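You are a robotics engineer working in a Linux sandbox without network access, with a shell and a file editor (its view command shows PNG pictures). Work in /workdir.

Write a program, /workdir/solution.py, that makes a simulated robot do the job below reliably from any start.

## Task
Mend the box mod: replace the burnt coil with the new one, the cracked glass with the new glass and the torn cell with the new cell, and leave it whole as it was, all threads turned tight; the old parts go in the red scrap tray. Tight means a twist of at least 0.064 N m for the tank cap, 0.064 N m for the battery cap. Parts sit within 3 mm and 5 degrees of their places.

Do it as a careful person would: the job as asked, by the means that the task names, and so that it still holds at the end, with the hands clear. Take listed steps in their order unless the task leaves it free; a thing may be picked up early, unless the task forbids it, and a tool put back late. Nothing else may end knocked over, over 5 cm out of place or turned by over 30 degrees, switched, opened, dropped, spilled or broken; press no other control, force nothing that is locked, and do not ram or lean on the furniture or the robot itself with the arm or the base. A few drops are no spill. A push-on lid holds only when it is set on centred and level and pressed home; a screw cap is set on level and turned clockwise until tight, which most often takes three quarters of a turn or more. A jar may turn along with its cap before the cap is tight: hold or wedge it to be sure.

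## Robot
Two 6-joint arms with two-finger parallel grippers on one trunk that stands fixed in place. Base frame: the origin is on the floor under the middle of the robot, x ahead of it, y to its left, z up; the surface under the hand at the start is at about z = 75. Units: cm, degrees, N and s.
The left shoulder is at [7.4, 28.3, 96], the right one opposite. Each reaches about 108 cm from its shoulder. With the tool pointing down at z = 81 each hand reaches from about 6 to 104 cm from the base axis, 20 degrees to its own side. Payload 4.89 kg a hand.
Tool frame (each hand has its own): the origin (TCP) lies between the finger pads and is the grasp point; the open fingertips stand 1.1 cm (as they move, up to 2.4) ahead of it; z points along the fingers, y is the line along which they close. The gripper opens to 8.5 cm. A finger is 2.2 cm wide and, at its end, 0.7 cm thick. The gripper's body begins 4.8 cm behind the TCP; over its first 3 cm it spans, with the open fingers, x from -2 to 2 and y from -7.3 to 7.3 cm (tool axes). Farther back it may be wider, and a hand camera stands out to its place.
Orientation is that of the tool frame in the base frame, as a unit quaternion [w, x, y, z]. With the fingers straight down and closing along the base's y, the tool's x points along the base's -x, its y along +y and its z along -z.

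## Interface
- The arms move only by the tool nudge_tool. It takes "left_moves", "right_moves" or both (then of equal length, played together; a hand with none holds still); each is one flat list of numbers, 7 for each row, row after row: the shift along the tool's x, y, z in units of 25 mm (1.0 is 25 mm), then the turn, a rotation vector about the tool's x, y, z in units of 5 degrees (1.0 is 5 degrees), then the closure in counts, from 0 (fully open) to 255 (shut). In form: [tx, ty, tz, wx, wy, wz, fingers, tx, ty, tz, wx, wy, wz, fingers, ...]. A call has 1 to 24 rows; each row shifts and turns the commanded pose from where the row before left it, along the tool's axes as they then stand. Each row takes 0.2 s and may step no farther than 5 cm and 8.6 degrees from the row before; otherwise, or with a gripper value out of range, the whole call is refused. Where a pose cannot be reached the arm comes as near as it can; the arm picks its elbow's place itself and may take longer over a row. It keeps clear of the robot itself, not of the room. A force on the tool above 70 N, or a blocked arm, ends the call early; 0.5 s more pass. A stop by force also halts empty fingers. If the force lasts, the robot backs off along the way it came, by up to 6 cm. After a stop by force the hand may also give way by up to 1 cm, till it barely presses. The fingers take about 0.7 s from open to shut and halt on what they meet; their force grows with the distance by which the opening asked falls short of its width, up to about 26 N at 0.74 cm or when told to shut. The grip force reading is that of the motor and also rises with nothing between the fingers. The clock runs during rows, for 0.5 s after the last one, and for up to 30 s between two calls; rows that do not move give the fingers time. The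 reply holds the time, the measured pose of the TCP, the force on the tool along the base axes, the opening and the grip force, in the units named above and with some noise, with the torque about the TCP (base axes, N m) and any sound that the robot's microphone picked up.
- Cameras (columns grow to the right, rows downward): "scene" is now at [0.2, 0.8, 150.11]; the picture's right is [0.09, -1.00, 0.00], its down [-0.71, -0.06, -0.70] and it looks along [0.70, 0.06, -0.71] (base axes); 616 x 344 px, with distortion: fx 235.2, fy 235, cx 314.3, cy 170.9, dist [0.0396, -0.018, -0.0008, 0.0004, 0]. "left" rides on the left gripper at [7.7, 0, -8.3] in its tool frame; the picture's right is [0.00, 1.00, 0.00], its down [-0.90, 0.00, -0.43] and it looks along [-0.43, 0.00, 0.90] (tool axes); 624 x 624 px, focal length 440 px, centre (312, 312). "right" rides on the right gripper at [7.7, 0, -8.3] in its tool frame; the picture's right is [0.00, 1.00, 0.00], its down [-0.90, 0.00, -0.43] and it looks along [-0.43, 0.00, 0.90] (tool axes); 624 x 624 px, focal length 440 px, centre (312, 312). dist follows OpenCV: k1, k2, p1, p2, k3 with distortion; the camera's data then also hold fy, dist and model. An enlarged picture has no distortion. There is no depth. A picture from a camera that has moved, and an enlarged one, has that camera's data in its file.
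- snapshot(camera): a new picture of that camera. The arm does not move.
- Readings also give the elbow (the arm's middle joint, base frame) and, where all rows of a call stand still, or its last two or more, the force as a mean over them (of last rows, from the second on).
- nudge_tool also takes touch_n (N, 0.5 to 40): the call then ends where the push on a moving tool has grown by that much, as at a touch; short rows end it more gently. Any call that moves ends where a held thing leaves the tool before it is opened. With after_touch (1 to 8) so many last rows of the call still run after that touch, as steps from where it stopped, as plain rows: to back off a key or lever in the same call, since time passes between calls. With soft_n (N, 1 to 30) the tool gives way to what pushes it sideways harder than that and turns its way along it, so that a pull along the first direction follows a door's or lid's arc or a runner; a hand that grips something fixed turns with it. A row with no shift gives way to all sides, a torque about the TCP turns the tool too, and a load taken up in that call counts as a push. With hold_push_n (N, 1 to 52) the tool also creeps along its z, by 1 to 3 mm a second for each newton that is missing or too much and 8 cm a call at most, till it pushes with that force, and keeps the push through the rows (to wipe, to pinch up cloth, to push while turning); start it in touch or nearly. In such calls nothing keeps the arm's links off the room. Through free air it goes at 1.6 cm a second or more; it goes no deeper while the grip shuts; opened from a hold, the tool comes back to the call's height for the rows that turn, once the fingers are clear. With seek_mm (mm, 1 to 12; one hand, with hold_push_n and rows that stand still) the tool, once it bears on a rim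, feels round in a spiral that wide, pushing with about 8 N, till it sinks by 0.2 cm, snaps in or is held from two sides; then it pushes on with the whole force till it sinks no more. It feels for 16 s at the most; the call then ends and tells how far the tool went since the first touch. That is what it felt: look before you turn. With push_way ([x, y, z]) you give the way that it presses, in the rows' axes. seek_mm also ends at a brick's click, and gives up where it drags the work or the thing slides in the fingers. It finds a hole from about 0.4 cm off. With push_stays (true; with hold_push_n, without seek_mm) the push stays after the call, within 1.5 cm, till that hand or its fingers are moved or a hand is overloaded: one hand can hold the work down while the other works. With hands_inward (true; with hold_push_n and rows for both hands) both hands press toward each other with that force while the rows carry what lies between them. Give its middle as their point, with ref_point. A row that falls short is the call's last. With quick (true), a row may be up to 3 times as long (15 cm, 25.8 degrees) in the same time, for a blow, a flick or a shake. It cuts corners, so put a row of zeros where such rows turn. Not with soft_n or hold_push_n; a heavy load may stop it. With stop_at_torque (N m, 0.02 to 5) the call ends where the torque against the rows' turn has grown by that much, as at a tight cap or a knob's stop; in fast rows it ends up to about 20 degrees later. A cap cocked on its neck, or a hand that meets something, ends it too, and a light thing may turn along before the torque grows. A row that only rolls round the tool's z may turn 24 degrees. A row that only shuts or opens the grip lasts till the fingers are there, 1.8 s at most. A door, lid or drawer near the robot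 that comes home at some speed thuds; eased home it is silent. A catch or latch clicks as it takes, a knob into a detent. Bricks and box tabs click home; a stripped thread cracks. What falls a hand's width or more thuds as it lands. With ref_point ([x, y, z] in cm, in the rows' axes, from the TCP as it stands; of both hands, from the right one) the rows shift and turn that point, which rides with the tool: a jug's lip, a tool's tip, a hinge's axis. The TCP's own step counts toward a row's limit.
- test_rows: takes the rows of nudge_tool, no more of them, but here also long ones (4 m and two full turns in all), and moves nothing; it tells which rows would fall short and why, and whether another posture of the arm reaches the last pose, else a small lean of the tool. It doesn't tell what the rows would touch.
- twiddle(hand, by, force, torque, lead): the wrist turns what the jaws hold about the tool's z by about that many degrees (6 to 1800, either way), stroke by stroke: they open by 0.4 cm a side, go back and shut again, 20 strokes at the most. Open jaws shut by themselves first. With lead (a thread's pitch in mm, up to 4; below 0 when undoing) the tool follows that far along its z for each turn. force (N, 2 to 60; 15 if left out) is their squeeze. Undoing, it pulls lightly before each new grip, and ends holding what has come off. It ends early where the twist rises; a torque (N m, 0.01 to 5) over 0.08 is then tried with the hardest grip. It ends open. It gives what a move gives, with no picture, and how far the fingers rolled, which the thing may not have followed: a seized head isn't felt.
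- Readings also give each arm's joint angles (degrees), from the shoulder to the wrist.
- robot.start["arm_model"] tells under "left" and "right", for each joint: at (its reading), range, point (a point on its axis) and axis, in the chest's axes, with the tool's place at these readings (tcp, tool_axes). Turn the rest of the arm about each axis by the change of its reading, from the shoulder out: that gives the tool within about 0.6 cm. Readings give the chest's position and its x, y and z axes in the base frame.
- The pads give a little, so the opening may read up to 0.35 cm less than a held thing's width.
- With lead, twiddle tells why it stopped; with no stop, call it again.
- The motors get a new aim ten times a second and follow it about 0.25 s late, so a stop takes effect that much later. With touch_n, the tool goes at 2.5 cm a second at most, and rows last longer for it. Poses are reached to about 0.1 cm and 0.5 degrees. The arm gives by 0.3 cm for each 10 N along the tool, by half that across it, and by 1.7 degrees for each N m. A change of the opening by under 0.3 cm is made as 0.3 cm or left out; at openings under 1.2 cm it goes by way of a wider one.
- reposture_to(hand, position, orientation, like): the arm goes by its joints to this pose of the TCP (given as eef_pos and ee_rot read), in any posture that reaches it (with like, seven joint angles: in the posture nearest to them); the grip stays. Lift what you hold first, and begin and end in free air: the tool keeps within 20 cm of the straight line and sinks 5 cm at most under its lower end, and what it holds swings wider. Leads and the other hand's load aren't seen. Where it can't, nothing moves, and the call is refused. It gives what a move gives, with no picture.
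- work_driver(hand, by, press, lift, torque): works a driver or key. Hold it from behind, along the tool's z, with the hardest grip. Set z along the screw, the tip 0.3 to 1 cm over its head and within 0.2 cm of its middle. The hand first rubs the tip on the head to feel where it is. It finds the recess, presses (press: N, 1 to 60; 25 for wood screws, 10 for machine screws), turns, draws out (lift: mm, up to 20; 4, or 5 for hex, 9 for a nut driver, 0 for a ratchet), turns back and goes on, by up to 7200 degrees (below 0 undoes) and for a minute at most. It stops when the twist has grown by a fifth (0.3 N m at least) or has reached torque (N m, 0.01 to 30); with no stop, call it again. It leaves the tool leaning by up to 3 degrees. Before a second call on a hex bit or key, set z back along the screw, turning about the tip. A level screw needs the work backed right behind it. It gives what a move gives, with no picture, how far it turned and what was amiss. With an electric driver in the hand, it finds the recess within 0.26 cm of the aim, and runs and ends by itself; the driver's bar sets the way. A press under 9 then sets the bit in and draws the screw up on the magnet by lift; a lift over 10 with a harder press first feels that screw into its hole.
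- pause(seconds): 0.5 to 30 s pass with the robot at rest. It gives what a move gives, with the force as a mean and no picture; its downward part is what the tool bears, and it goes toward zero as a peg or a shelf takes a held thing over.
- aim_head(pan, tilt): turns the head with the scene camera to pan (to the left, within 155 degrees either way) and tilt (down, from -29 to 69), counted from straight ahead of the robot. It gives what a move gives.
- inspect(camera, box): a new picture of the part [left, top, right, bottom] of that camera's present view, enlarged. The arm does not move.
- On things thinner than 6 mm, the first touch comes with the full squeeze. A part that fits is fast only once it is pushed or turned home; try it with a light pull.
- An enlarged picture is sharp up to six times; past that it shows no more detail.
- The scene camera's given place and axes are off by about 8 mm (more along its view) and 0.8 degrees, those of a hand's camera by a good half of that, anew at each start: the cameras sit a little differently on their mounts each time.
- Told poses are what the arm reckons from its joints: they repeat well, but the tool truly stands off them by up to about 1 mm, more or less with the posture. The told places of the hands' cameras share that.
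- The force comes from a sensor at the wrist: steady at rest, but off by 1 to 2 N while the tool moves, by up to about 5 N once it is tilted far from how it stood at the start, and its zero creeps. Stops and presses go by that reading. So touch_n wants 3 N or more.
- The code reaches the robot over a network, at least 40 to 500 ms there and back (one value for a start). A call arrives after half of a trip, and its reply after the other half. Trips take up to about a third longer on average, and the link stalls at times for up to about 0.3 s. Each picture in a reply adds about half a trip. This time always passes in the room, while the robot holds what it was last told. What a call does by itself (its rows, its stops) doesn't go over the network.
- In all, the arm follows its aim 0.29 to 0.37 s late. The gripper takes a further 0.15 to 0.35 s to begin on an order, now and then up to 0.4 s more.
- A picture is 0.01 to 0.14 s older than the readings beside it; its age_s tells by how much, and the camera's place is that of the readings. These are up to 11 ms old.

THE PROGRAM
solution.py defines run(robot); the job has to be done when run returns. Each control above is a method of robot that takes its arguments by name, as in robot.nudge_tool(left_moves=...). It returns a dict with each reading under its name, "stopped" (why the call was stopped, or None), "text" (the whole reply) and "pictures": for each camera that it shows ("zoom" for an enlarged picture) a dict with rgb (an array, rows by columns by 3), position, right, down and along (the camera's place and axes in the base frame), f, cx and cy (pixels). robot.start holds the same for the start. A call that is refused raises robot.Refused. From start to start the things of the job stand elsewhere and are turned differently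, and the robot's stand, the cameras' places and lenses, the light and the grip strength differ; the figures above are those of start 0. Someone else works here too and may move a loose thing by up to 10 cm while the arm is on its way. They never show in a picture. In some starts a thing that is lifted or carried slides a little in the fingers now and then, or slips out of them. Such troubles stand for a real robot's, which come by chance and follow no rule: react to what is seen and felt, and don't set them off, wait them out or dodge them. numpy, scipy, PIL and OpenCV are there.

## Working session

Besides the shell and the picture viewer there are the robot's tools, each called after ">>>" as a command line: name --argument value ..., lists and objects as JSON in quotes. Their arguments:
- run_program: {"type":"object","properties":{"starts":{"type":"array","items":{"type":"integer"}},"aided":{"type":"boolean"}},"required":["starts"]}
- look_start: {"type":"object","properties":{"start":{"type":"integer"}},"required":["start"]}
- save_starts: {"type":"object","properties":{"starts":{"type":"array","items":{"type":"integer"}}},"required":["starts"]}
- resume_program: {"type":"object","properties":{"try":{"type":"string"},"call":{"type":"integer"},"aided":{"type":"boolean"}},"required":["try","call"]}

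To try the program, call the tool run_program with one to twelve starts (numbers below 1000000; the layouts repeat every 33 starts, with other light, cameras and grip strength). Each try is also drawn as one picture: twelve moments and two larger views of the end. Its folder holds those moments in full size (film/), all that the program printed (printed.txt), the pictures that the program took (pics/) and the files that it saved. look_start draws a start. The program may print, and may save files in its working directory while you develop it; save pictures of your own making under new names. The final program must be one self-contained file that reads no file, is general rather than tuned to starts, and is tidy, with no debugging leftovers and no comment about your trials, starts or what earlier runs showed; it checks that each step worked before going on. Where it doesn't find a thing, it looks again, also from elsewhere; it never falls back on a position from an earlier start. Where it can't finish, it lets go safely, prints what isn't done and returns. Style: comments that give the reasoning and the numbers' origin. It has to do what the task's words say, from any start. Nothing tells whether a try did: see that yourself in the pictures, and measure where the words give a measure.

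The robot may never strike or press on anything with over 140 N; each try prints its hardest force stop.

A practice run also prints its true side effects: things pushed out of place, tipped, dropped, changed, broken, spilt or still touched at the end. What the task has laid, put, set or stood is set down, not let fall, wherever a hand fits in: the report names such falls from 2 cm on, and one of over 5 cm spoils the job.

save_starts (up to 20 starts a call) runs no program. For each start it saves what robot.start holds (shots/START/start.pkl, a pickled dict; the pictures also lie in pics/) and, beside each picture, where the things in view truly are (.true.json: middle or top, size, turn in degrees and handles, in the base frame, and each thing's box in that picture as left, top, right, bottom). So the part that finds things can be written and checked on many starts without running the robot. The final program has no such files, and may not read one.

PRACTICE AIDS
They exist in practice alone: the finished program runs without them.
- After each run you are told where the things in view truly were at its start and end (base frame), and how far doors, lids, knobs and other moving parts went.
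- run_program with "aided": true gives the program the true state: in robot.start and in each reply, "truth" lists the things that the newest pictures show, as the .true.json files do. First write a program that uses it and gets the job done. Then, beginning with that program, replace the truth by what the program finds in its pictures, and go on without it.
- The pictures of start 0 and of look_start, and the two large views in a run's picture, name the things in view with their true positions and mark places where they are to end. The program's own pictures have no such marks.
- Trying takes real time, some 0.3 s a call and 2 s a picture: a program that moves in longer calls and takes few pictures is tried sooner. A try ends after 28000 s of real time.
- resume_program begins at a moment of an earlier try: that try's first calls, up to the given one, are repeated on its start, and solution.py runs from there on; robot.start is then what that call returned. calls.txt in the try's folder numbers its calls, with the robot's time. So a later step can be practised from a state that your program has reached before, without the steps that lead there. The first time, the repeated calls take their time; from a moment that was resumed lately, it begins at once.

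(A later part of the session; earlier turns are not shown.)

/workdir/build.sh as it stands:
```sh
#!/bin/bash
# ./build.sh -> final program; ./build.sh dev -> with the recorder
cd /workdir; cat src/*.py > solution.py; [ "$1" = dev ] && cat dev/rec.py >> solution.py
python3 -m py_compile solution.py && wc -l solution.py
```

```bash
cd /workdir; for f in runs/0{25,26,27,28,29,30,31,33,34,35,36,37}_start*/log.txt; do [ -f $f ] && awk -v f=$f '/= choose_grip/{g=$0} /= close_on/{c=$0} / lift /{l=$0} /held thing left/{print f; print "   ",substr(g,1,110); print "   ",c; print "   ",l; print "   ", substr($0,1,100)}' $f; done | sed -E 's/  +/ /g' | head -120
```

```text
runs/026_start17/log.txt
 449 = choose_grip right tilt 0 P[70.82 5.73 82.86] z[ 0. -0. -1.] 
 458 = close_on None held [ 0.02 -0. 4.49] 
 458 lift new cell 2.00
 462 . r 14 [70.74, 5.96, 98.75] F [0.1, 0.4, -0.5] Tz -0.03 w 0.0 20.7 STOP the held thing left
runs/028_start16/log.txt
 146 = choose_grip right tilt 52 P[90.41 -1.73 78.29] z[ 0.63 -0.03 -0.78] 
 154 = close_on None held [ 0.5 -0. 2.87] 
 154 lift new coil 2.00
 156 . r 16 [86.81, -2.7, 87.65] F [0.6, -1.2, 1.0] Tz 0.09 w 0.0 34.1 STOP the held thing left 
runs/028_start9/log.txt
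 143 = choose_grip right tilt 52 P[87.89 2.17 78.27] z[ 0.61 -0.12 -0.79] 
 129 = close_on None held [-0.02 0. 2.68] 
 131 lift burnt coil 0.26
 156 . r 22 [87.8, 2.05, 85.51] F [1.1, 0.1, -0.1] Tz 0.0 w 0.0 31.5 STOP the held thing left the
runs/029_start14/log.txt
 148 = choose_grip right tilt 52 P[82.3 15.54 78.33] z[ 0.6 0.19 -0.78] 
 134 = close_on None held [0.05 0. 2.5 ] 
 136 lift burnt coil 0.28
 159 . r 24 [82.53, 15.51, 85.51] F [-0.5, -1.7, 1.9] Tz 0.09 w 0.0 22.5 STOP the held thing lef
runs/029_start34/log.txt
 512 = choose_grip left tilt 0 P[73.91 30.21 82.7 ] z[ 0. -0. -1.] 
 524 = close_on None held [0.03 0. 4.44] 
 524 lift new cell 2.00
 525 . l 6 touch_=15 [73.89, 30.19, 84.62] F [-0.6, 0.1, -0.1] Tz -0.03 w 0.0 18.2 STOP the held 
runs/030_start11/log.txt
 150 = choose_grip left tilt 52 P[78.2 12.68 77.94] z[ 0.5 -0.39 -0.78] 
 160 = close_on None held [ 0.5 -0. 2.85] 
 160 lift new coil 2.00
 162 . l 7 [75.77, 8.71, 87.69] F [-0.4, -0.3, -0.1] Tz 0.03 w 0.0 22.7 STOP the held thing left
runs/033_start25/log.txt
 493 = choose_grip left tilt 0 P[74.12 12.39 82.73] z[ 0. -0. -1.] 
 507 = close_on None held [0.01 0. 4.5 ] 
 507 lift new cell 2.00
 509 . l 20 [74.55, 9.53, 100.33] F [-0.2, 0.0, -0.3] Tz 0.01 w 0.0 35.7 STOP the held thing lef
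runs/033_start25/log.txt
 550 = choose_grip left tilt -40 P[64.83 44.32 77.55] z[-0.68 -0.35 -0.64] 
 563 = close_on None held [-0.22 0. 2.36] 
 563 lift new cell 2.00
 565 . l 17 [64.27, 1.21, 83.16] F [-0.5, 1.4, 1.7] Tz -0.11 w 0.0 35.8 STOP the held thing left
runs/037_start22/log.txt
 175 = choose_grip right tilt 180 P[88.07 -1.75 77.81] z[ 0. -0. -1.] 
 188 = close_on None held [-0.57 -0. 1.93] 
 188 lift new coil 2.00
 190 . r 16 [75.25, -0.26, 85.35] F [0.5, 0.6, 0.0] Tz 0.01 w 0.0 20.4 STOP the held thing left 
runs/037_start25/log.txt
 174 = choose_grip left tilt -40 P[65.84 -1. 77.57] z[-0. 0.77 -0.64] 
 187 = close_on None held [-0.42 0. 2.53] 
 187 lift new coil 2.00
 189 . l 18 [65.48, -0.41, 87.21] F [-1.1, 1.4, -1.5] Tz -0.07 w 0.0 35.1 STOP the held thing le
```

```bash
cd /workdir; for f in runs/0{25,26,27,28,29,30,31,33,34,35,36,37}_start*/log.txt; do [ -f $f ] && awk '/= choose_grip/{t=$5" "$6; if($4=="left"||$4=="right") t=$6} / lift /{if($2=="lift") print $3,$4,t}' $f; done | sort | uniq -c | sort -k2,3 -k4n | head -80
```

```text
      2 battery cap -128
      2 battery cap -40
     89 battery cap 0
      3 battery cap 52
      4 battery cap 140
      1 burnt coil -90
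     60 burnt coil 0
      1 burnt coil 90
      1 burnt coil 180
     64 cracked glass 0
      1 cracked glass 10
      1 new cell -40
      1 new cell -22
      2 new cell -10
     61 new cell 0
     12 new cell 52
      4 new coil -102
      7 new coil -90
      6 new coil -40
     52 new coil 0
     50 new coil 52
      1 new coil 78
      1 new coil 90
      1 new coil 180
      6 new glass -128
      1 new glass -40
      5 new glass -10
     53 new glass 0
      6 new glass 52
      4 new glass 140
      1 new glass 180
      1 tank cap -102
    103 tank cap 0
      1 tank cap 52
      4 torn cell -90
     25 torn cell -40
     44 torn cell 0
      2 torn cell 90
```

>>> run_program --starts '[100,101,102,103,104,105,106,107]' --aided true

```text
start 100: the program ran to its end; ended at 1019 s after 579 calls; force stops 0; side effects: none; picture: runs/038_start100/film.png
truly, at the start (base frame, cm): new glass middle [77.0, 10.9, 76.6], turned -1.0 degrees; new cell middle [73.9, 30.2, 78.2], turned 28.0 degrees; new coil middle [85.7, 22.1, 75.9], turned -107.0 degrees; tank cap middle [79.8, 4.7, 88.0], turned -90.0 degrees; battery cap middle [79.8, 0.9, 84.5], turned -90.0 degrees; cracked glass middle [79.8, 4.7, 85.9], turned -90.0 degrees; scrap tray top [81.6, -15.4, 75.7], turned -90.0 degrees; new parts holder middle [79.8, 22.0, 76.3], turned -90.0 degrees; 12 V socket switch middle [101.4, 46.2, 80.7], turned to -12.0 degrees (shut -12.0, open 12.0)
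truly, at the end (base frame, cm): new glass middle [79.8, 4.6, 85.9], turned 15.0 degrees; new cell middle [79.8, 0.8, 81.8], turned 117.0 degrees; new coil middle [79.8, 4.7, 85.2], turned -88.0 degrees; tank cap middle [79.8, 4.7, 88.0], turned -59.0 degrees; battery cap middle [79.8, 0.9, 84.5], turned -54.0 degrees; burnt coil middle [81.7, -16.7, 77.0], turned -89.0 degrees; cracked glass middle [81.6, -19.7, 77.1], turned -90.0 degrees; torn cell middle [81.4, -11.8, 76.6], turned 105.0 degrees; scrap tray top [81.6, -15.4, 75.7], turned -90.0 degrees
truly, parts that move: 12 V socket switch turns from -12 (shut) to 12 (open) degrees: -12 at the start, -12 to -12 on the way, -12 at the end; puff tester's pump knob slides from 0 (shut) to 78 (open) mm: -0 at the start, -0 to -0 on the way, -0 at the end; blister cover turns from 0 (shut) to 120 (open) degrees: -0 at the start, -0 to -0 on the way, -0 at the end; outlet B switch turns from -12 (shut) to 12 (open) degrees: -12 at the start, -12 to -12 on the way, -12 at the end
The tank cap is tight: 0.21 N m after 721 degrees.
The battery cap is tight: 0.16 N m after 715 degrees.
The mod is mended.
calls 579 pictures 69 time 1018 cpu 63 wall 533

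start 101: the program ran to its end; ended at 1055 s after 592 calls; force stops 0; side effects: none; picture: runs/038_start101/film.png
truly, at the start (base frame, cm): new glass middle [89.9, 19.1, 76.7], turned -165.0 degrees; new cell middle [79.0, 28.8, 78.2], turned -58.0 degrees; new coil middle [78.9, 18.0, 75.6], turned 166.0 degrees; tank cap middle [84.8, 4.7, 88.0], turned -90.0 degrees; battery cap middle [84.8, 0.9, 84.5], turned -90.0 degrees; cracked glass middle [84.8, 4.7, 85.9], turned -90.0 degrees; scrap tray top [86.6, -20.0, 75.7], turned -103.0 degrees
truly, at the end (base frame, cm): new glass middle [84.9, 4.6, 85.9], turned -76.0 degrees; new cell middle [84.7, 0.9, 81.8], turned 33.0 degrees; new coil middle [84.8, 4.7, 85.2], turned 149.0 degrees; tank cap middle [84.8, 4.7, 88.0], turned -58.0 degrees; battery cap middle [84.8, 0.9, 84.5], turned -75.0 degrees; burnt coil middle [86.4, -21.3, 77.0], turned 179.0 degrees; cracked glass middle [85.7, -24.2, 77.1], turned -150.0 degrees; torn cell middle [86.5, -17.0, 76.6], turned -120.0 degrees; scrap tray top [86.6, -20.0, 75.7], turned -103.0 degrees
truly, parts that move: puff tester's pump knob slides from 0 (shut) to 78 (open) mm: -0 at the start, -0 to -0 on the way, -0 at the end; battery test key slides from 0 (shut) to 2 (open) mm: -0 at the start, -0 to -0 on the way, -0 at the end; blister cover turns from 0 (shut) to 120 (open) degrees: -0 at the start, -0 to -0 on the way, -0 at the end; 12 V socket switch turns from -12 (shut) to 12 (open) degrees: -12 at the start, -12 to -12 on the way, -12 at the end
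The tank cap is tight: 0.33 N m after 720 degrees.
Trying again: the torn cell is not in the fingers.
The battery cap is tight: 0.28 N m after 723 degrees.
The mod is mended.
calls 592 pictures 75 time 1055 cpu 69 wall 556

start 102: the program ran to its end; ended at 1028 s after 566 calls; force stops 0; side effects: none; picture: runs/038_start102/film.png
truly, at the start (base frame, cm): new glass middle [79.6, 15.0, 78.1], turned 73.0 degrees; new cell middle [71.1, 19.8, 75.9], turned 90.0 degrees; new coil middle [85.6, 23.9, 75.9], turned -161.0 degrees; tank cap middle [79.8, 4.7, 88.0], turned -90.0 degrees; battery cap middle [79.8, 0.9, 84.5], turned -90.0 degrees; cracked glass middle [79.8, 4.7, 85.9], turned -90.0 degrees; scrap tray top [83.9, -19.7, 75.7], turned -70.0 degrees; red scrap tray middle [83.9, -19.7, 76.5], turned -70.0 degrees
truly, at the end (base frame, cm): new glass middle [79.8, 4.6, 85.9], turned 178.0 degrees; new cell middle [79.8, 0.8, 81.8], turned -101.0 degrees; new coil middle [79.8, 4.7, 85.2], turned 154.0 degrees; tank cap middle [79.8, 4.7, 88.0], turned -61.0 degrees; battery cap middle [79.8, 0.9, 84.5], turned -77.0 degrees; burnt coil middle [84.5, -21.0, 77.0], turned -90.0 degrees; cracked glass middle [85.4, -23.8, 77.1], turned -74.0 degrees; torn cell middle [83.0, -17.0, 76.6], turned -75.0 degrees; scrap tray top [84.0, -19.7, 75.7], turned -70.0 degrees
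truly, parts that move: puff tester's pump knob slides from 0 (shut) to 78 (open) mm: -0 at the start, -0 to -0 on the way, -0 at the end; blister cover turns from 0 (shut) to 120 (open) degrees: -0 at the start, -0 to -0 on the way, -0 at the end; 12 V socket switch turns from -12 (shut) to 12 (open) degrees: -12 at the start, -12 to -12 on the way, -12 at the end; near tobacco pack's tray slides from 0 (shut) to 78 (open) mm: 0 at the start, 0 to 0 on the way, 0 at the end
The tank cap is tight: 0.24 N m after 721 degrees.
The battery cap is tight: 0.20 N m after 719 degrees.
The mod is mended.
calls 566 pictures 70 time 1028 cpu 62 wall 531

start 103: the program ran to its end; ended at 1026 s after 581 calls; force stops 0; side effects: none; picture: runs/038_start103/film.png
truly, at the start (base frame, cm): new glass middle [73.4, 20.4, 76.2], turned -87.0 degrees; new cell middle [74.0, 13.0, 78.2], turned 79.0 degrees; new coil middle [85.2, 20.3, 75.9], turned -33.0 degrees; tank cap middle [79.8, -0.3, 88.0], turned -90.0 degrees; battery cap middle [79.8, -4.1, 84.5], turned -90.0 degrees; cracked glass middle [79.8, -0.3, 85.9], turned -90.0 degrees; scrap tray top [85.0, -18.9, 75.7], turned -90.0 degrees; new parts holder middle [79.8, 17.0, 76.3], turned -90.0 degrees; box mod middle [79.8, -2.2, 80.5], turned -90.0 degrees
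truly, at the end (base frame, cm): new glass middle [79.9, -0.3, 85.9], turned -15.0 degrees; new cell middle [79.8, -4.1, 81.8], turned -172.0 degrees; new coil middle [79.8, -0.3, 85.2], turned -143.0 degrees; tank cap middle [79.8, -0.3, 88.0], turned -82.0 degrees; battery cap middle [79.8, -4.1, 84.5], turned -31.0 degrees; burnt coil middle [85.0, -20.2, 77.0], turned -90.0 degrees; cracked glass middle [85.0, -23.2, 77.1], turned -90.0 degrees; torn cell middle [84.3, -16.1, 76.6], turned 120.0 degrees; scrap tray top [85.0, -18.9, 75.7], turned -90.0 degrees
truly, parts that move: 12 V socket switch turns from -12 (shut) to 12 (open) degrees: -12 at the start, -12 to -12 on the way, -12 at the end; puff tester's pump knob slides from 0 (shut) to 78 (open) mm: -0 at the start, -0 to -0 on the way, -0 at the end; blister cover turns from 0 (shut) to 120 (open) degrees: -0 at the start, -0 to -0 on the way, -0 at the end; near tobacco pack's tray slides from 0 (shut) to 78 (open) mm: 0 at the start, 0 to 0 on the way, 0 at the end
The tank cap is tight: 0.17 N m after 722 degrees.
The battery cap is tight: 0.17 N m after 721 degrees.
The mod is mended.
calls 581 pictures 72 time 1026 cpu 69 wall 549

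start 104: the program ran to its end; ended at 1080 s after 600 calls; force stops 0; side effects: none; picture: runs/038_start104/film.png
truly, at the start (base frame, cm): new glass middle [86.1, 4.7, 76.6], turned -92.0 degrees; new cell middle [74.4, 14.5, 78.2], turned -166.0 degrees; new coil middle [74.3, 24.0, 75.6], turned 103.0 degrees; tank cap middle [79.8, -5.3, 88.0], turned -90.0 degrees; battery cap middle [79.8, -9.1, 84.5], turned -90.0 degrees; cracked glass middle [79.8, -5.3, 85.9], turned -90.0 degrees; scrap tray top [84.4, -29.3, 75.7], turned -128.0 degrees; new parts holder middle [79.8, 12.0, 76.3], turned -90.0 degrees; box mod middle [79.8, -7.2, 80.5], turned -90.0 degrees; service cradle middle [79.8, -7.2, 77.0], turned -90.0 degrees
truly, at the end (base frame, cm): new glass middle [79.8, -5.4, 85.9], turned -1.0 degrees; new cell middle [79.8, -9.2, 81.8], turned -62.0 degrees; new coil middle [79.8, -5.3, 85.2], turned -111.0 degrees; tank cap middle [79.8, -5.3, 88.0], turned -90.0 degrees; battery cap middle [79.8, -9.1, 84.5], turned -27.0 degrees; burnt coil middle [83.7, -30.5, 77.0], turned -150.0 degrees; cracked glass middle [81.8, -32.8, 77.1], turned -135.0 degrees; torn cell middle [86.1, -26.8, 76.6], turned 45.0 degrees; scrap tray top [84.4, -29.3, 75.7], turned -128.0 degrees
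truly, parts that move: puff tester's pump knob slides from 0 (shut) to 78 (open) mm: -0 at the start, -0 to -0 on the way, -0 at the end; blister cover turns from 0 (shut) to 120 (open) degrees: -0 at the start, -0 to -0 on the way, -0 at the end; 12 V socket switch turns from -12 (shut) to 12 (open) degrees: -12 at the start, -12 to -12 on the way, -12 at the end; near tobacco pack's tray slides from 0 (shut) to 78 (open) mm: 0 at the start, 0 to 0 on the way, 0 at the end; adapter's folding pins turns from 0 (shut) to 90 (open) degrees: 0 at the start, 0 to 0 on the way, 0 at the end
Trying again: the new glass is not as it was.
The tank cap is tight: 0.24 N m after 721 degrees.
The battery cap is tight: 0.16 N m after 720 degrees.
The mod is mended.
calls 600 pictures 81 time 1080 cpu 89 wall 599

start 105: the program ran to its end; ended at 994 s after 546 calls; force stops 0; side effects: none; picture: runs/038_start105/film.png
truly, at the start (base frame, cm): new glass middle [85.5, 3.4, 76.7], turned -43.0 degrees; new cell middle [82.2, -1.4, 78.5], turned -54.0 degrees; new coil middle [85.1, 13.3, 75.9], turned 2.0 degrees; tank cap middle [79.8, -10.3, 88.0], turned -90.0 degrees; battery cap middle [79.8, -14.1, 84.5], turned -90.0 degrees; cracked glass middle [79.8, -10.3, 85.9], turned -90.0 degrees; scrap tray top [83.6, -31.6, 75.7], turned -113.0 degrees; red scrap tray middle [83.6, -31.6, 76.5], turned -113.0 degrees; new parts holder middle [79.8, 7.0, 76.3], turned -90.0 degrees; puff tester's pump knob middle [92.1, -59.0, 78.2], slid to -0.0 (shut 0.0, open 7.8); box mod middle [79.8, -12.2, 80.5], turned -90.0 degrees
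truly, at the end (base frame, cm): new glass middle [79.8, -10.3, 85.9], turned 31.0 degrees; new cell middle [79.8, -14.1, 81.8], turned 19.0 degrees; new coil middle [79.8, -10.3, 85.2], turned 176.0 degrees; tank cap middle [79.8, -10.3, 88.0], turned -149.0 degrees; battery cap middle [79.8, -14.1, 84.5], turned -75.0 degrees; burnt coil middle [82.9, -32.6, 77.0], turned -90.0 degrees; cracked glass middle [81.7, -35.5, 77.1], turned -99.0 degrees; torn cell middle [84.5, -29.1, 76.6], turned -120.0 degrees; scrap tray top [83.6, -31.6, 75.7], turned -113.0 degrees
truly, parts that move: puff tester's pump knob slides from 0 (shut) to 78 (open) mm: -0 at the start, -0 to -0 on the way, -0 at the end; 12 V socket switch turns from -12 (shut) to 12 (open) degrees: -12 at the start, -12 to -12 on the way, -12 at the end; outlet B switch turns from -12 (shut) to 12 (open) degrees: -12 at the start, -12 to -12 on the way, -12 at the end; outlet A switch turns from -12 (shut) to 12 (open) degrees: -12 at the start, -12 to -12 on the way, -12 at the end; blister cover turns from 0 (shut) to 120 (open) degrees: -0 at the start, -0 to -0 on the way, -0 at the end; near tobacco pack's tray slides from 0 (shut) to 78 (open) mm: 0 at the start, 0 to 0 on the way, 0 at the end
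The tank cap is tight: 0.16 N m after 722 degrees.
The battery cap is tight: 0.35 N m after 721 degrees.
The mod is mended.
calls 546 pictures 69 time 994 cpu 62 wall 511

start 106: the program ran to its end; ended at 979 s after 568 calls; force stops 0; side effects: none; picture: runs/038_start106/film.png
truly, at the start (base frame, cm): new glass middle [83.8, 21.4, 78.1], turned -31.0 degrees; new cell middle [71.3, 20.0, 75.9], turned 83.0 degrees; new coil middle [74.2, 26.9, 75.6], turned -73.0 degrees; tank cap middle [79.8, 9.7, 88.0], turned -90.0 degrees; battery cap middle [79.8, 5.9, 84.5], turned -90.0 degrees; cracked glass middle [79.8, 9.7, 85.9], turned -90.0 degrees; scrap tray top [84.9, -9.2, 75.7], turned -109.0 degrees; red scrap tray middle [84.9, -9.2, 76.5], turned -109.0 degrees
truly, at the end (base frame, cm): new glass middle [79.9, 9.6, 85.9], turned 59.0 degrees; new cell middle [79.8, 5.8, 81.8], turned 121.0 degrees; new coil middle [79.8, 9.7, 85.2], turned -100.0 degrees; tank cap middle [79.8, 9.7, 88.0], turned -63.0 degrees; battery cap middle [79.8, 5.9, 84.5], turned -50.0 degrees; burnt coil middle [84.4, -10.4, 77.0], turned -90.0 degrees; cracked glass middle [83.3, -13.3, 77.1], turned -94.0 degrees; torn cell middle [85.7, -6.5, 76.6], turned -89.0 degrees; scrap tray top [84.9, -9.2, 75.7], turned -109.0 degrees
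truly, parts that move: puff tester's pump knob slides from 0 (shut) to 78 (open) mm: -0 at the start, -0 to -0 on the way, -0 at the end; battery test key slides from 0 (shut) to 2 (open) mm: -0 at the start, -0 to -0 on the way, -0 at the end; blister cover turns from 0 (shut) to 120 (open) degrees: -0 at the start, -0 to -0 on the way, -0 at the end; 12 V socket switch turns from -12 (shut) to 12 (open) degrees: -12 at the start, -12 to -12 on the way, -12 at the end; adapter's folding pins turns from 0 (shut) to 90 (open) degrees: 0 at the start, 0 to 0 on the way, 0 at the end
The tank cap is tight: 0.26 N m after 721 degrees.
The battery cap is tight: 0.26 N m after 718 degrees.
The mod is mended.
calls 568 pictures 69 time 979 cpu 62 wall 533

start 107: the program ran to its end; ended at 1160 s after 681 calls; force stops 0; side effects: none; picture: runs/038_start107/film.png
truly, at the start (base frame, cm): new glass middle [79.8, 31.6, 76.4], turned 148.0 degrees; new cell middle [90.6, 32.5, 78.5], turned -15.0 degrees; new coil middle [93.4, 10.4, 75.9], turned -19.0 degrees; tank cap middle [84.8, 9.7, 88.0], turned -90.0 degrees; battery cap middle [84.8, 5.9, 84.5], turned -90.0 degrees; cracked glass middle [84.8, 9.7, 85.9], turned -90.0 degrees; scrap tray top [88.5, -14.1, 75.7], turned -74.0 degrees; red scrap tray middle [88.5, -14.1, 76.5], turned -74.0 degrees; box mod middle [84.8, 7.8, 80.5], turned -90.0 degrees; new parts holder middle [84.8, 27.0, 76.3], turned -90.0 degrees
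truly, at the end (base frame, cm): new glass middle [84.8, 9.7, 85.9], turned -125.0 degrees; new cell middle [84.8, 5.9, 81.8], turned 74.0 degrees; new coil middle [84.8, 9.7, 85.2], turned -79.0 degrees; tank cap middle [84.8, 9.7, 88.0], turned -61.0 degrees; battery cap middle [84.8, 5.9, 84.5], turned -60.0 degrees; cracked glass middle [88.6, -15.5, 77.1], turned 165.0 degrees; torn cell middle [87.5, -11.4, 76.6], turned 60.0 degrees; scrap tray top [88.5, -14.1, 75.7], turned -74.0 degrees
truly, parts that move: puff tester's pump knob slides from 0 (shut) to 78 (open) mm: -0 at the start, -0 to -0 on the way, -0 at the end; blister cover turns from 0 (shut) to 120 (open) degrees: -0 at the start, -0 to -0 on the way, -0 at the end; adapter's folding pins turns from 0 (shut) to 90 (open) degrees: 0 at the start, 0 to 0 on the way, 0 at the end; near tobacco pack's tray slides from 0 (shut) to 78 (open) mm: 0 at the start, 0 to 0 on the way, 0 at the end
The tank cap is tight: 0.25 N m after 721 degrees.
The battery cap is tight: 0.20 N m after 719 degrees.
The mod is mended.
calls 681 pictures 89 time 1160 cpu 80 wall 623
```

```bash
cd /workdir; for s in 101 104 107; do echo == $s; grep -n '!!' runs/038_start$s/log.txt; done; grep -E 'TRUTH (torn cell)|held thing left' runs/038_start101/log.txt | cut -c1-150; grep -E 'TRUTH burnt coil|burnt coil' runs/038_start107/log.txt | cut -c1-120 | tail -20; grep 'TRUTH new glass' runs/038_start104/log.txt
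```

```text
== 101
831: 435    !! Mishap('the torn cell is not in the fingers')
== 104
419: 219     !! Mishap('the new glass is not as it was')
== 107
 433    TRUTH torn cell [84.8, 0.8, 86.4] yaw -89.0 tilt 0
 434    TRUTH torn cell [78.0, -4.5, 76.2] yaw -116.0 tilt 90
 434    . l 18  [67.92, -0.73, 94.55] F [1.3, -0.6, 0.6] Tz 0.03 w 0.0 28.0 STOP the held thing left the tool; the commanded pose is now the  heard: t
 459    TRUTH torn cell [78.1, -4.3, 78.0] yaw -115.0 tilt 87
 460    TRUTH torn cell [86.6, -16.9, 81.6] yaw -120.0 tilt 92
 465    TRUTH torn cell [86.5, -16.9, 77.7] yaw -120.0 tilt 92
 466    TRUTH torn cell [86.5, -17.0, 76.6] yaw -120.0 tilt 91
 197    TRUTH burnt coil [62.8, -0.1, 77.3] yaw 165.0 tilt 1
 198    TRUTH burnt coil [62.8, -0.1, 76.3] yaw 165.0 tilt 0
 198    let_go burnt coil
 200    check_part burnt coil left
 202  scrap burnt coil
 202   choose_grip burnt coil () False
 202   close_on burnt coil right P[0.   0.   2.47] z[ 0.  0. -1.] 2.30
 205    check_part burnt coil right
 216   lift burnt coil 2.00
 217    TRUTH burnt coil [62.7, -0.2, 78.3] yaw 165.0 tilt 0
 217   set_down burnt coil ()
 218    TRUTH burnt coil [89.6, -18.3, 82.1] yaw -135.0 tilt 1
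 220    check_hold burnt coil
 223    TRUTH burnt coil [89.7, -18.4, 78.0] yaw -135.0 tilt 0
 224    TRUTH burnt coil [89.7, -18.3, 77.0] yaw -135.0 tilt 0
 224    let_go burnt coil
 226    check_part burnt coil right
 674  check_tray burnt coil
 674   scrap burnt coil
 674   check_part burnt coil
 216    TRUTH new glass [84.7, 11.5, 76.5] yaw 135.0 tilt 90
 245    TRUTH new glass [84.7, 11.6, 78.4] yaw 139.0 tilt 90
 246    TRUTH new glass [65.8, 0.8, 79.1] yaw -177.0 tilt 91
 249    TRUTH new glass [65.8, 0.9, 77.2] yaw -178.0 tilt 90
 250    TRUTH new glass [65.8, 0.8, 76.2] yaw -179.0 tilt 90
 265    TRUTH new glass [65.8, 0.8, 78.2] yaw 179.0 tilt 90
 266    TRUTH new glass [65.9, 0.8, 79.4] yaw -120.0 tilt 180
 269    TRUTH new glass [65.8, 0.8, 77.3] yaw -120.0 tilt 179
 270    TRUTH new glass [65.8, 0.8, 76.4] yaw -120.0 tilt 179
 288    TRUTH new glass [65.8, 0.8, 78.4] yaw -120.0 tilt 180
 289    TRUTH new glass [79.7, -5.4, 90.9] yaw 0.0 tilt 179
 294    TRUTH new glass [79.9, -5.4, 88.3] yaw 0.0 tilt 179
 295    TRUTH new glass [79.8, -5.4, 85.9] yaw 0.0 tilt 180
```

View /workdir/runs/038_start107/film.png

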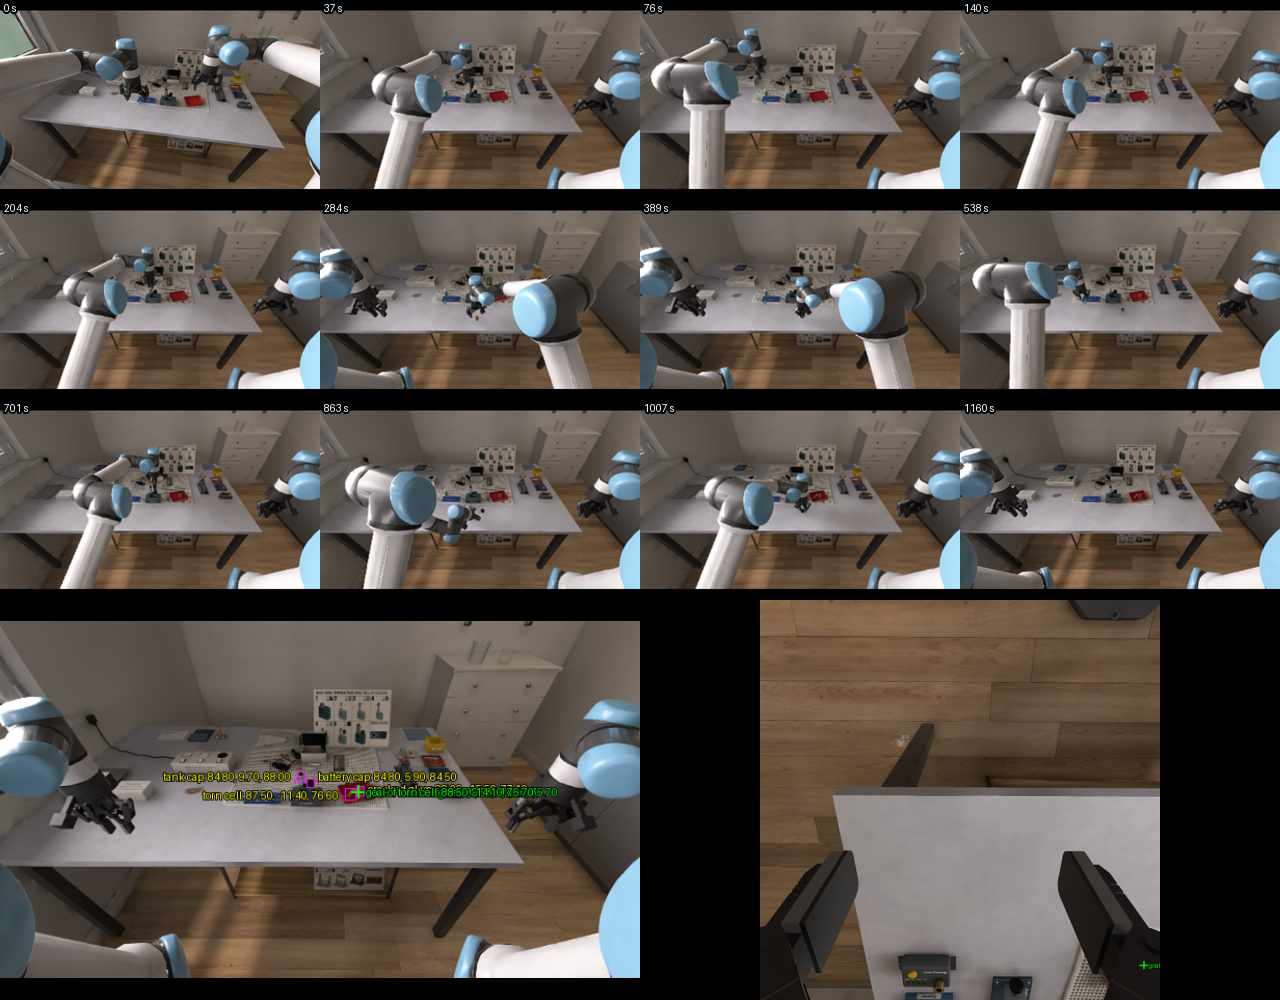

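```bash
cd /workdir; ./build.sh; wc -l solution.py; python3 dev/names.py
```

```text
1838 solution.py
1838 solution.py
undefined []
unused defs []
unused consts ['WALL']
unused attrs set()
edges unused {'eye'}
```

>>> run_program --starts '[108,109,110,111,112,113,114,116]'

```text
start 108: the program ran to its end; ended at 1380 s after 682 calls; force stops 0; side effects: none; picture: runs/039_start108/film.png
truly, at the start (base frame, cm): new glass middle [82.8, 14.1, 78.1], turned 66.0 degrees; new cell middle [90.7, 12.6, 78.5], turned 149.0 degrees; new coil middle [89.3, 1.7, 75.9], turned 85.0 degrees; tank cap middle [84.8, -10.3, 88.0], turned -90.0 degrees; battery cap middle [84.8, -14.1, 84.5], turned -90.0 degrees; cracked glass middle [84.8, -10.3, 85.9], turned -90.0 degrees; scrap tray top [87.4, -29.6, 75.7], turned -109.0 degrees; red scrap tray middle [87.4, -29.6, 76.5], turned -109.0 degrees; box mod middle [84.8, -12.2, 80.5], turned -90.0 degrees; service cradle middle [84.8, -12.2, 77.0], turned -90.0 degrees
truly, at the end (base frame, cm): new glass middle [84.8, -10.2, 85.9], turned 64.0 degrees; new cell middle [84.8, -14.2, 81.8], turned -135.0 degrees; new coil middle [84.8, -10.3, 85.2], turned -33.0 degrees; tank cap middle [84.8, -10.3, 88.0], turned -121.0 degrees; battery cap middle [84.8, -14.1, 84.5], turned -60.0 degrees; burnt coil middle [86.9, -30.8, 77.0], turned -91.0 degrees; cracked glass middle [85.8, -33.6, 77.1], turned -105.0 degrees; torn cell middle [88.2, -27.0, 76.6], turned -105.0 degrees; scrap tray top [87.4, -29.6, 75.7], turned -109.0 degrees
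truly, parts that move: 12 V socket switch turns from -12 (shut) to 12 (open) degrees: -12 at the start, -12 to -12 on the way, -12 at the end; outlet B switch turns from -12 (shut) to 12 (open) degrees: -12 at the start, -12 to -12 on the way, -12 at the end; puff tester's pump knob slides from 0 (shut) to 78 (open) mm: -0 at the start, -0 to -0 on the way, -0 at the end; blister cover turns from 0 (shut) to 120 (open) degrees: -0 at the start, -0 to -0 on the way, -0 at the end; adapter's folding pins turns from 0 (shut) to 90 (open) degrees: 0 at the start, 0 to 0 on the way, 0 at the end; near tobacco pack's tray slides from 0 (shut) to 78 (open) mm: 0 at the start, 0 to 0 on the way, 0 at the end
Trying again: the fingers met something over the new coil.
Trying again: the fingers met something over the new coil.
Trying again: the new glass is not as it was.
The tank cap is tight: 0.21 N m after 723 degrees.
The battery cap is tight: 0.16 N m after 728 degrees.
The mod is mended.

start 109: the program ran to its end; ended at 1100 s after 598 calls; force stops 0; side effects: none; picture: runs/039_start109/film.png
truly, at the start (base frame, cm): new glass middle [90.3, 6.4, 76.7], turned -119.0 degrees; new cell middle [79.0, 18.6, 78.2], turned -40.0 degrees; new coil middle [78.4, 12.5, 75.6], turned -1.0 degrees; tank cap middle [84.8, -5.3, 88.0], turned -90.0 degrees; battery cap middle [84.8, -9.1, 84.5], turned -90.0 degrees; cracked glass middle [84.8, -5.3, 85.9], turned -90.0 degrees; scrap tray top [87.7, -26.1, 75.7], turned -91.0 degrees; new parts holder middle [84.8, 12.0, 76.3], turned -90.0 degrees
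truly, at the end (base frame, cm): new glass middle [84.8, -5.3, 85.9], turned -60.0 degrees; new cell middle [84.8, -9.1, 81.8], turned 20.0 degrees; new coil middle [84.8, -5.3, 85.2], turned 131.0 degrees; tank cap middle [84.8, -5.3, 88.0], turned -135.0 degrees; battery cap middle [84.8, -9.1, 84.5], turned -76.0 degrees; burnt coil middle [87.8, -27.4, 77.0], turned -106.0 degrees; cracked glass middle [87.7, -30.4, 77.1], turned -90.0 degrees; torn cell middle [87.1, -23.3, 76.6], turned 120.0 degrees; scrap tray top [87.7, -26.1, 75.7], turned -91.0 degrees
truly, parts that move: 12 V socket switch turns from -12 (shut) to 12 (open) degrees: -12 at the start, -12 to -12 on the way, -12 at the end; puff tester's pump knob slides from 0 (shut) to 78 (open) mm: -0 at the start, -0 to -0 on the way, -0 at the end; blister cover turns from 0 (shut) to 120 (open) degrees: -0 at the start, -0 to -0 on the way, -0 at the end
The tank cap is tight: 0.18 N m after 729 degrees.
The battery cap is tight: 0.22 N m after 720 degrees.
The mod is mended.

start 110: the program ran to its end; ended at 1274 s after 676 calls; force stops 0; side effects: none; picture: runs/039_start110/film.png
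truly, at the start (base frame, cm): new glass middle [89.7, 6.2, 76.7], turned -116.0 degrees; new cell middle [76.6, 1.0, 75.9], turned -93.0 degrees; new coil middle [79.4, 11.9, 75.6], turned -141.0 degrees; tank cap middle [84.8, -10.3, 88.0], turned -90.0 degrees; battery cap middle [84.8, -14.1, 84.5], turned -90.0 degrees; cracked glass middle [84.8, -10.3, 85.9], turned -90.0 degrees; scrap tray top [85.8, -34.1, 75.7], turned -89.0 degrees; red scrap tray middle [85.8, -34.1, 76.5], turned -89.0 degrees; box mod middle [84.8, -12.2, 80.5], turned -90.0 degrees; service cradle middle [84.8, -12.2, 77.0], turned -90.0 degrees; new parts holder middle [84.8, 7.0, 76.3], turned -90.0 degrees
truly, at the end (base frame, cm): new glass middle [84.8, -10.4, 85.9], turned -57.0 degrees; new cell middle [84.8, -14.1, 81.8], turned -44.0 degrees; new coil middle [84.8, -10.3, 85.2], turned 7.0 degrees; tank cap middle [84.8, -10.3, 88.0], turned -135.0 degrees; battery cap middle [84.8, -14.1, 84.5], turned -65.0 degrees; burnt coil middle [85.8, -35.4, 77.0], turned -90.0 degrees; cracked glass middle [85.9, -38.5, 77.1], turned -90.0 degrees; torn cell middle [85.6, -30.9, 76.6], turned 105.0 degrees; scrap tray top [85.8, -34.1, 75.7], turned -89.0 degrees
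truly, parts that move: puff tester's pump knob slides from 0 (shut) to 78 (open) mm: -0 at the start, -0 to -0 on the way, -0 at the end; blister cover turns from 0 (shut) to 120 (open) degrees: -0 at the start, -0 to -0 on the way, -0 at the end; 12 V socket switch turns from -12 (shut) to 12 (open) degrees: -12 at the start, -12 to -12 on the way, -12 at the end
The tank cap is tight: 0.24 N m after 722 degrees.
Trying again: the new cell is not as it was.
The battery cap is tight: 0.33 N m after 718 degrees.
The mod is mended.

start 111: the program ran to its end; ended at 1110 s after 604 calls; force stops 0; side effects: none; picture: runs/039_start111/film.png
truly, at the start (base frame, cm): new glass middle [90.5, 18.8, 76.7], turned 32.0 degrees; new cell middle [79.0, 20.1, 78.2], turned 107.0 degrees; new coil middle [81.1, 27.5, 75.9], turned 86.0 degrees; tank cap middle [84.8, 9.7, 88.0], turned -90.0 degrees; battery cap middle [84.8, 5.9, 84.5], turned -90.0 degrees; cracked glass middle [84.8, 9.7, 85.9], turned -90.0 degrees; scrap tray top [92.0, -14.8, 75.7], turned -87.0 degrees; new parts holder middle [89.4, 30.9, 76.3], turned -84.0 degrees; box mod middle [84.8, 7.8, 80.5], turned -90.0 degrees; service cradle middle [84.8, 7.8, 77.0], turned -90.0 degrees
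truly, at the end (base frame, cm): new glass middle [84.8, 9.6, 85.9], turned 122.0 degrees; new cell middle [84.8, 5.9, 81.8], turned -165.0 degrees; new coil middle [84.8, 9.7, 85.2], turned 34.0 degrees; tank cap middle [84.8, 9.7, 88.0], turned -60.0 degrees; battery cap middle [84.8, 5.9, 84.5], turned -60.0 degrees; burnt coil middle [89.5, -16.2, 77.0], turned 120.0 degrees; cracked glass middle [91.9, -19.1, 77.1], turned -135.0 degrees; torn cell middle [91.6, -12.0, 76.6], turned 90.0 degrees; scrap tray top [92.0, -14.8, 75.7], turned -87.0 degrees
truly, parts that move: puff tester's pump knob slides from 0 (shut) to 78 (open) mm: -0 at the start, -0 to -0 on the way, -0 at the end; battery test key slides from 0 (shut) to 2 (open) mm: -0 at the start, -0 to -0 on the way, -0 at the end; blister cover turns from 0 (shut) to 120 (open) degrees: -0 at the start, -0 to -0 on the way, -0 at the end; 12 V socket switch turns from -12 (shut) to 12 (open) degrees: -12 at the start, -12 to -12 on the way, -12 at the end
The tank cap is tight: 0.25 N m after 718 degrees.
The battery cap is tight: 0.21 N m after 724 degrees.
The mod is mended.

start 112: the program ran to its end; ended at 982 s after 536 calls; force stops 0; side effects: none; picture: runs/039_start112/film.png
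truly, at the start (base frame, cm): new glass middle [84.1, 9.6, 76.7], turned 14.0 degrees; new cell middle [74.1, 22.1, 78.2], turned 106.0 degrees; new coil middle [85.6, 22.2, 75.9], turned 114.0 degrees; tank cap middle [79.8, -0.3, 88.0], turned -90.0 degrees; battery cap middle [79.8, -4.1, 84.5], turned -90.0 degrees; cracked glass middle [79.8, -0.3, 85.9], turned -90.0 degrees; scrap tray top [84.6, -21.2, 75.7], turned -108.0 degrees; box mod middle [79.8, -2.2, 80.5], turned -90.0 degrees; red scrap tray middle [84.6, -21.2, 76.5], turned -108.0 degrees; service cradle middle [79.8, -2.2, 77.0], turned -90.0 degrees
truly, at the end (base frame, cm): new glass middle [79.9, -0.3, 85.9], turned 119.0 degrees; new cell middle [79.8, -4.1, 81.8], turned -164.0 degrees; new coil middle [79.8, -0.3, 85.2], turned 12.0 degrees; tank cap middle [79.8, -0.3, 88.0], turned -86.0 degrees; battery cap middle [79.8, -4.1, 84.5], turned -29.0 degrees; burnt coil middle [84.1, -22.3, 77.0], turned -105.0 degrees; cracked glass middle [83.1, -25.2, 77.1], turned -105.0 degrees; torn cell middle [85.6, -18.0, 76.6], turned 60.0 degrees; scrap tray top [84.6, -21.2, 75.7], turned -108.0 degrees
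truly, parts that move: 12 V socket switch turns from -12 (shut) to 12 (open) degrees: -12 at the start, -12 to -12 on the way, -12 at the end; puff tester's pump knob slides from 0 (shut) to 78 (open) mm: -0 at the start, -0 to -0 on the way, -0 at the end; blister cover turns from 0 (shut) to 120 (open) degrees: -0 at the start, -0 to -0 on the way, -0 at the end; near tobacco pack's tray slides from 0 (shut) to 78 (open) mm: 0 at the start, 0 to 0 on the way, 0 at the end
The tank cap is tight: 0.26 N m after 720 degrees.
The battery cap is tight: 0.19 N m after 720 degrees.
The mod is mended.

start 113: the program ran to its end; ended at 1020 s after 568 calls; force stops 0; side effects: none; picture: runs/039_start113/film.png
truly, at the start (base frame, cm): new glass middle [92.1, -2.1, 76.5], turned 56.0 degrees; new cell middle [79.7, 7.3, 78.2], turned 80.0 degrees; new coil middle [83.7, 15.9, 75.9], turned -150.0 degrees; tank cap middle [84.8, -10.3, 88.0], turned -90.0 degrees; battery cap middle [84.8, -14.1, 84.5], turned -90.0 degrees; cracked glass middle [84.8, -10.3, 85.9], turned -90.0 degrees; scrap tray top [92.1, -31.2, 75.7], turned -97.0 degrees; new parts holder middle [86.5, 6.1, 76.3], turned -86.0 degrees
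truly, at the end (base frame, cm): new glass middle [84.9, -10.4, 85.9], turned 75.0 degrees; new cell middle [84.8, -14.2, 81.8], turned 139.0 degrees; new coil middle [84.8, -10.3, 85.2], turned -151.0 degrees; tank cap middle [84.8, -10.3, 88.0], turned -127.0 degrees; battery cap middle [84.8, -14.1, 84.5], turned -75.0 degrees; burnt coil middle [92.0, -32.5, 77.0], turned -90.0 degrees; cracked glass middle [91.7, -35.5, 77.1], turned -105.0 degrees; torn cell middle [92.4, -28.3, 76.6], turned -105.0 degrees; scrap tray top [92.1, -31.2, 75.7], turned -97.0 degrees
truly, parts that move: 12 V socket switch turns from -12 (shut) to 12 (open) degrees: -12 at the start, -12 to -12 on the way, -12 at the end; outlet B switch turns from -12 (shut) to 12 (open) degrees: -12 at the start, -12 to -12 on the way, -12 at the end; puff tester's pump knob slides from 0 (shut) to 78 (open) mm: -0 at the start, -0 to -0 on the way, -0 at the end; blister cover turns from 0 (shut) to 120 (open) degrees: -0 at the start, -0 to -0 on the way, -0 at the end; near tobacco pack's tray slides from 0 (shut) to 78 (open) mm: 0 at the start, 0 to 0 on the way, 0 at the end
Trying again: the new coil is not as it was.
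The tank cap is tight: 0.31 N m after 722 degrees.
The battery cap is tight: 0.36 N m after 720 degrees.
The mod is mended.

start 114: the program ran to its end; ended at 1159 s after 534 calls; force stops 0; side effects: none; picture: runs/039_start114/film.png
truly, at the start (base frame, cm): new glass middle [85.3, 19.3, 76.7], turned 51.0 degrees; new cell middle [74.4, 13.0, 78.2], turned -130.0 degrees; new coil middle [74.1, 3.3, 75.6], turned 138.0 degrees; tank cap middle [79.8, -5.3, 88.0], turned -90.0 degrees; battery cap middle [79.8, -9.1, 84.5], turned -90.0 degrees; cracked glass middle [79.8, -5.3, 85.9], turned -90.0 degrees; scrap tray top [86.4, -26.9, 75.7], turned -78.0 degrees
truly, at the end (base frame, cm): new glass middle [79.9, -5.3, 85.9], turned 140.0 degrees; new cell middle [79.7, -9.1, 81.8], turned -75.0 degrees; new coil middle [79.8, -5.3, 85.2], turned -41.0 degrees; tank cap middle [79.8, -5.3, 88.0], turned -90.0 degrees; battery cap middle [79.8, -9.1, 84.5], turned -77.0 degrees; burnt coil middle [86.7, -28.2, 77.0], turned -90.0 degrees; cracked glass middle [87.3, -31.1, 77.1], turned -90.0 degrees; torn cell middle [85.7, -24.3, 76.6], turned 119.0 degrees; scrap tray top [86.4, -26.9, 75.7], turned -78.0 degrees
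truly, parts that move: 12 V socket switch turns from -12 (shut) to 12 (open) degrees: -12 at the start, -12 to -12 on the way, -12 at the end; puff tester's pump knob slides from 0 (shut) to 78 (open) mm: -0 at the start, -0 to -0 on the way, -0 at the end; blister cover turns from 0 (shut) to 120 (open) degrees: -0 at the start, -0 to -0 on the way, -0 at the end; outlet B switch turns from -12 (shut) to 12 (open) degrees: -12 at the start, -12 to -12 on the way, -12 at the end; near tobacco pack's tray slides from 0 (shut) to 78 (open) mm: 0 at the start, 0 to 0 on the way, 0 at the end
The tank cap is tight: 0.16 N m after 717 degrees.
The battery cap is tight: 0.34 N m after 721 degrees.
The mod is mended.

start 116: the program ran to its end; ended at 1098 s after 618 calls; force stops 0; side effects: none; picture: runs/039_start116/film.png
truly, at the start (base frame, cm): new glass middle [91.2, 23.8, 76.5], turned -95.0 degrees; new cell middle [83.3, 8.0, 78.5], turned -179.0 degrees; new coil middle [89.7, 9.8, 75.9], turned -21.0 degrees; tank cap middle [84.8, -0.3, 88.0], turned -90.0 degrees; battery cap middle [84.8, -4.1, 84.5], turned -90.0 degrees; cracked glass middle [84.8, -0.3, 85.9], turned -90.0 degrees; scrap tray top [86.9, -22.0, 75.7], turned -91.0 degrees; red scrap tray middle [86.9, -22.0, 76.5], turned -91.0 degrees
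truly, at the end (base frame, cm): new glass middle [84.8, -0.4, 85.9], turned 30.0 degrees; new cell middle [84.8, -4.1, 81.8], turned -120.0 degrees; new coil middle [84.8, -0.3, 85.2], turned -80.0 degrees; tank cap middle [84.8, -0.3, 88.0], turned -87.0 degrees; battery cap middle [84.8, -4.1, 84.5], turned -76.0 degrees; burnt coil middle [86.8, -23.4, 77.0], turned -90.0 degrees; cracked glass middle [86.7, -26.4, 77.1], turned -90.0 degrees; torn cell middle [86.8, -20.3, 76.6], turned 44.0 degrees; scrap tray top [86.9, -22.0, 75.7], turned -91.0 degrees
truly, parts that move: 12 V socket switch turns from -12 (shut) to 12 (open) degrees: -12 at the start, -12 to -12 on the way, -12 at the end; outlet B switch turns from -12 (shut) to 12 (open) degrees: -12 at the start, -12 to -12 on the way, -12 at the end; puff tester's pump knob slides from 0 (shut) to 78 (open) mm: -0 at the start, -0 to -0 on the way, -0 at the end; blister cover turns from 0 (shut) to 120 (open) degrees: -0 at the start, -0 to -0 on the way, -0 at the end; near tobacco pack's tray slides from 0 (shut) to 78 (open) mm: 0 at the start, 0 to 0 on the way, 0 at the end
The tank cap is tight: 0.29 N m after 722 degrees.
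The battery cap is tight: 0.47 N m after 718 degrees.
The mod is mended.
```

```bash
cd /workdir; cp solution.py final_039.py; ./build.sh dev
```

```text
1940 solution.py
```

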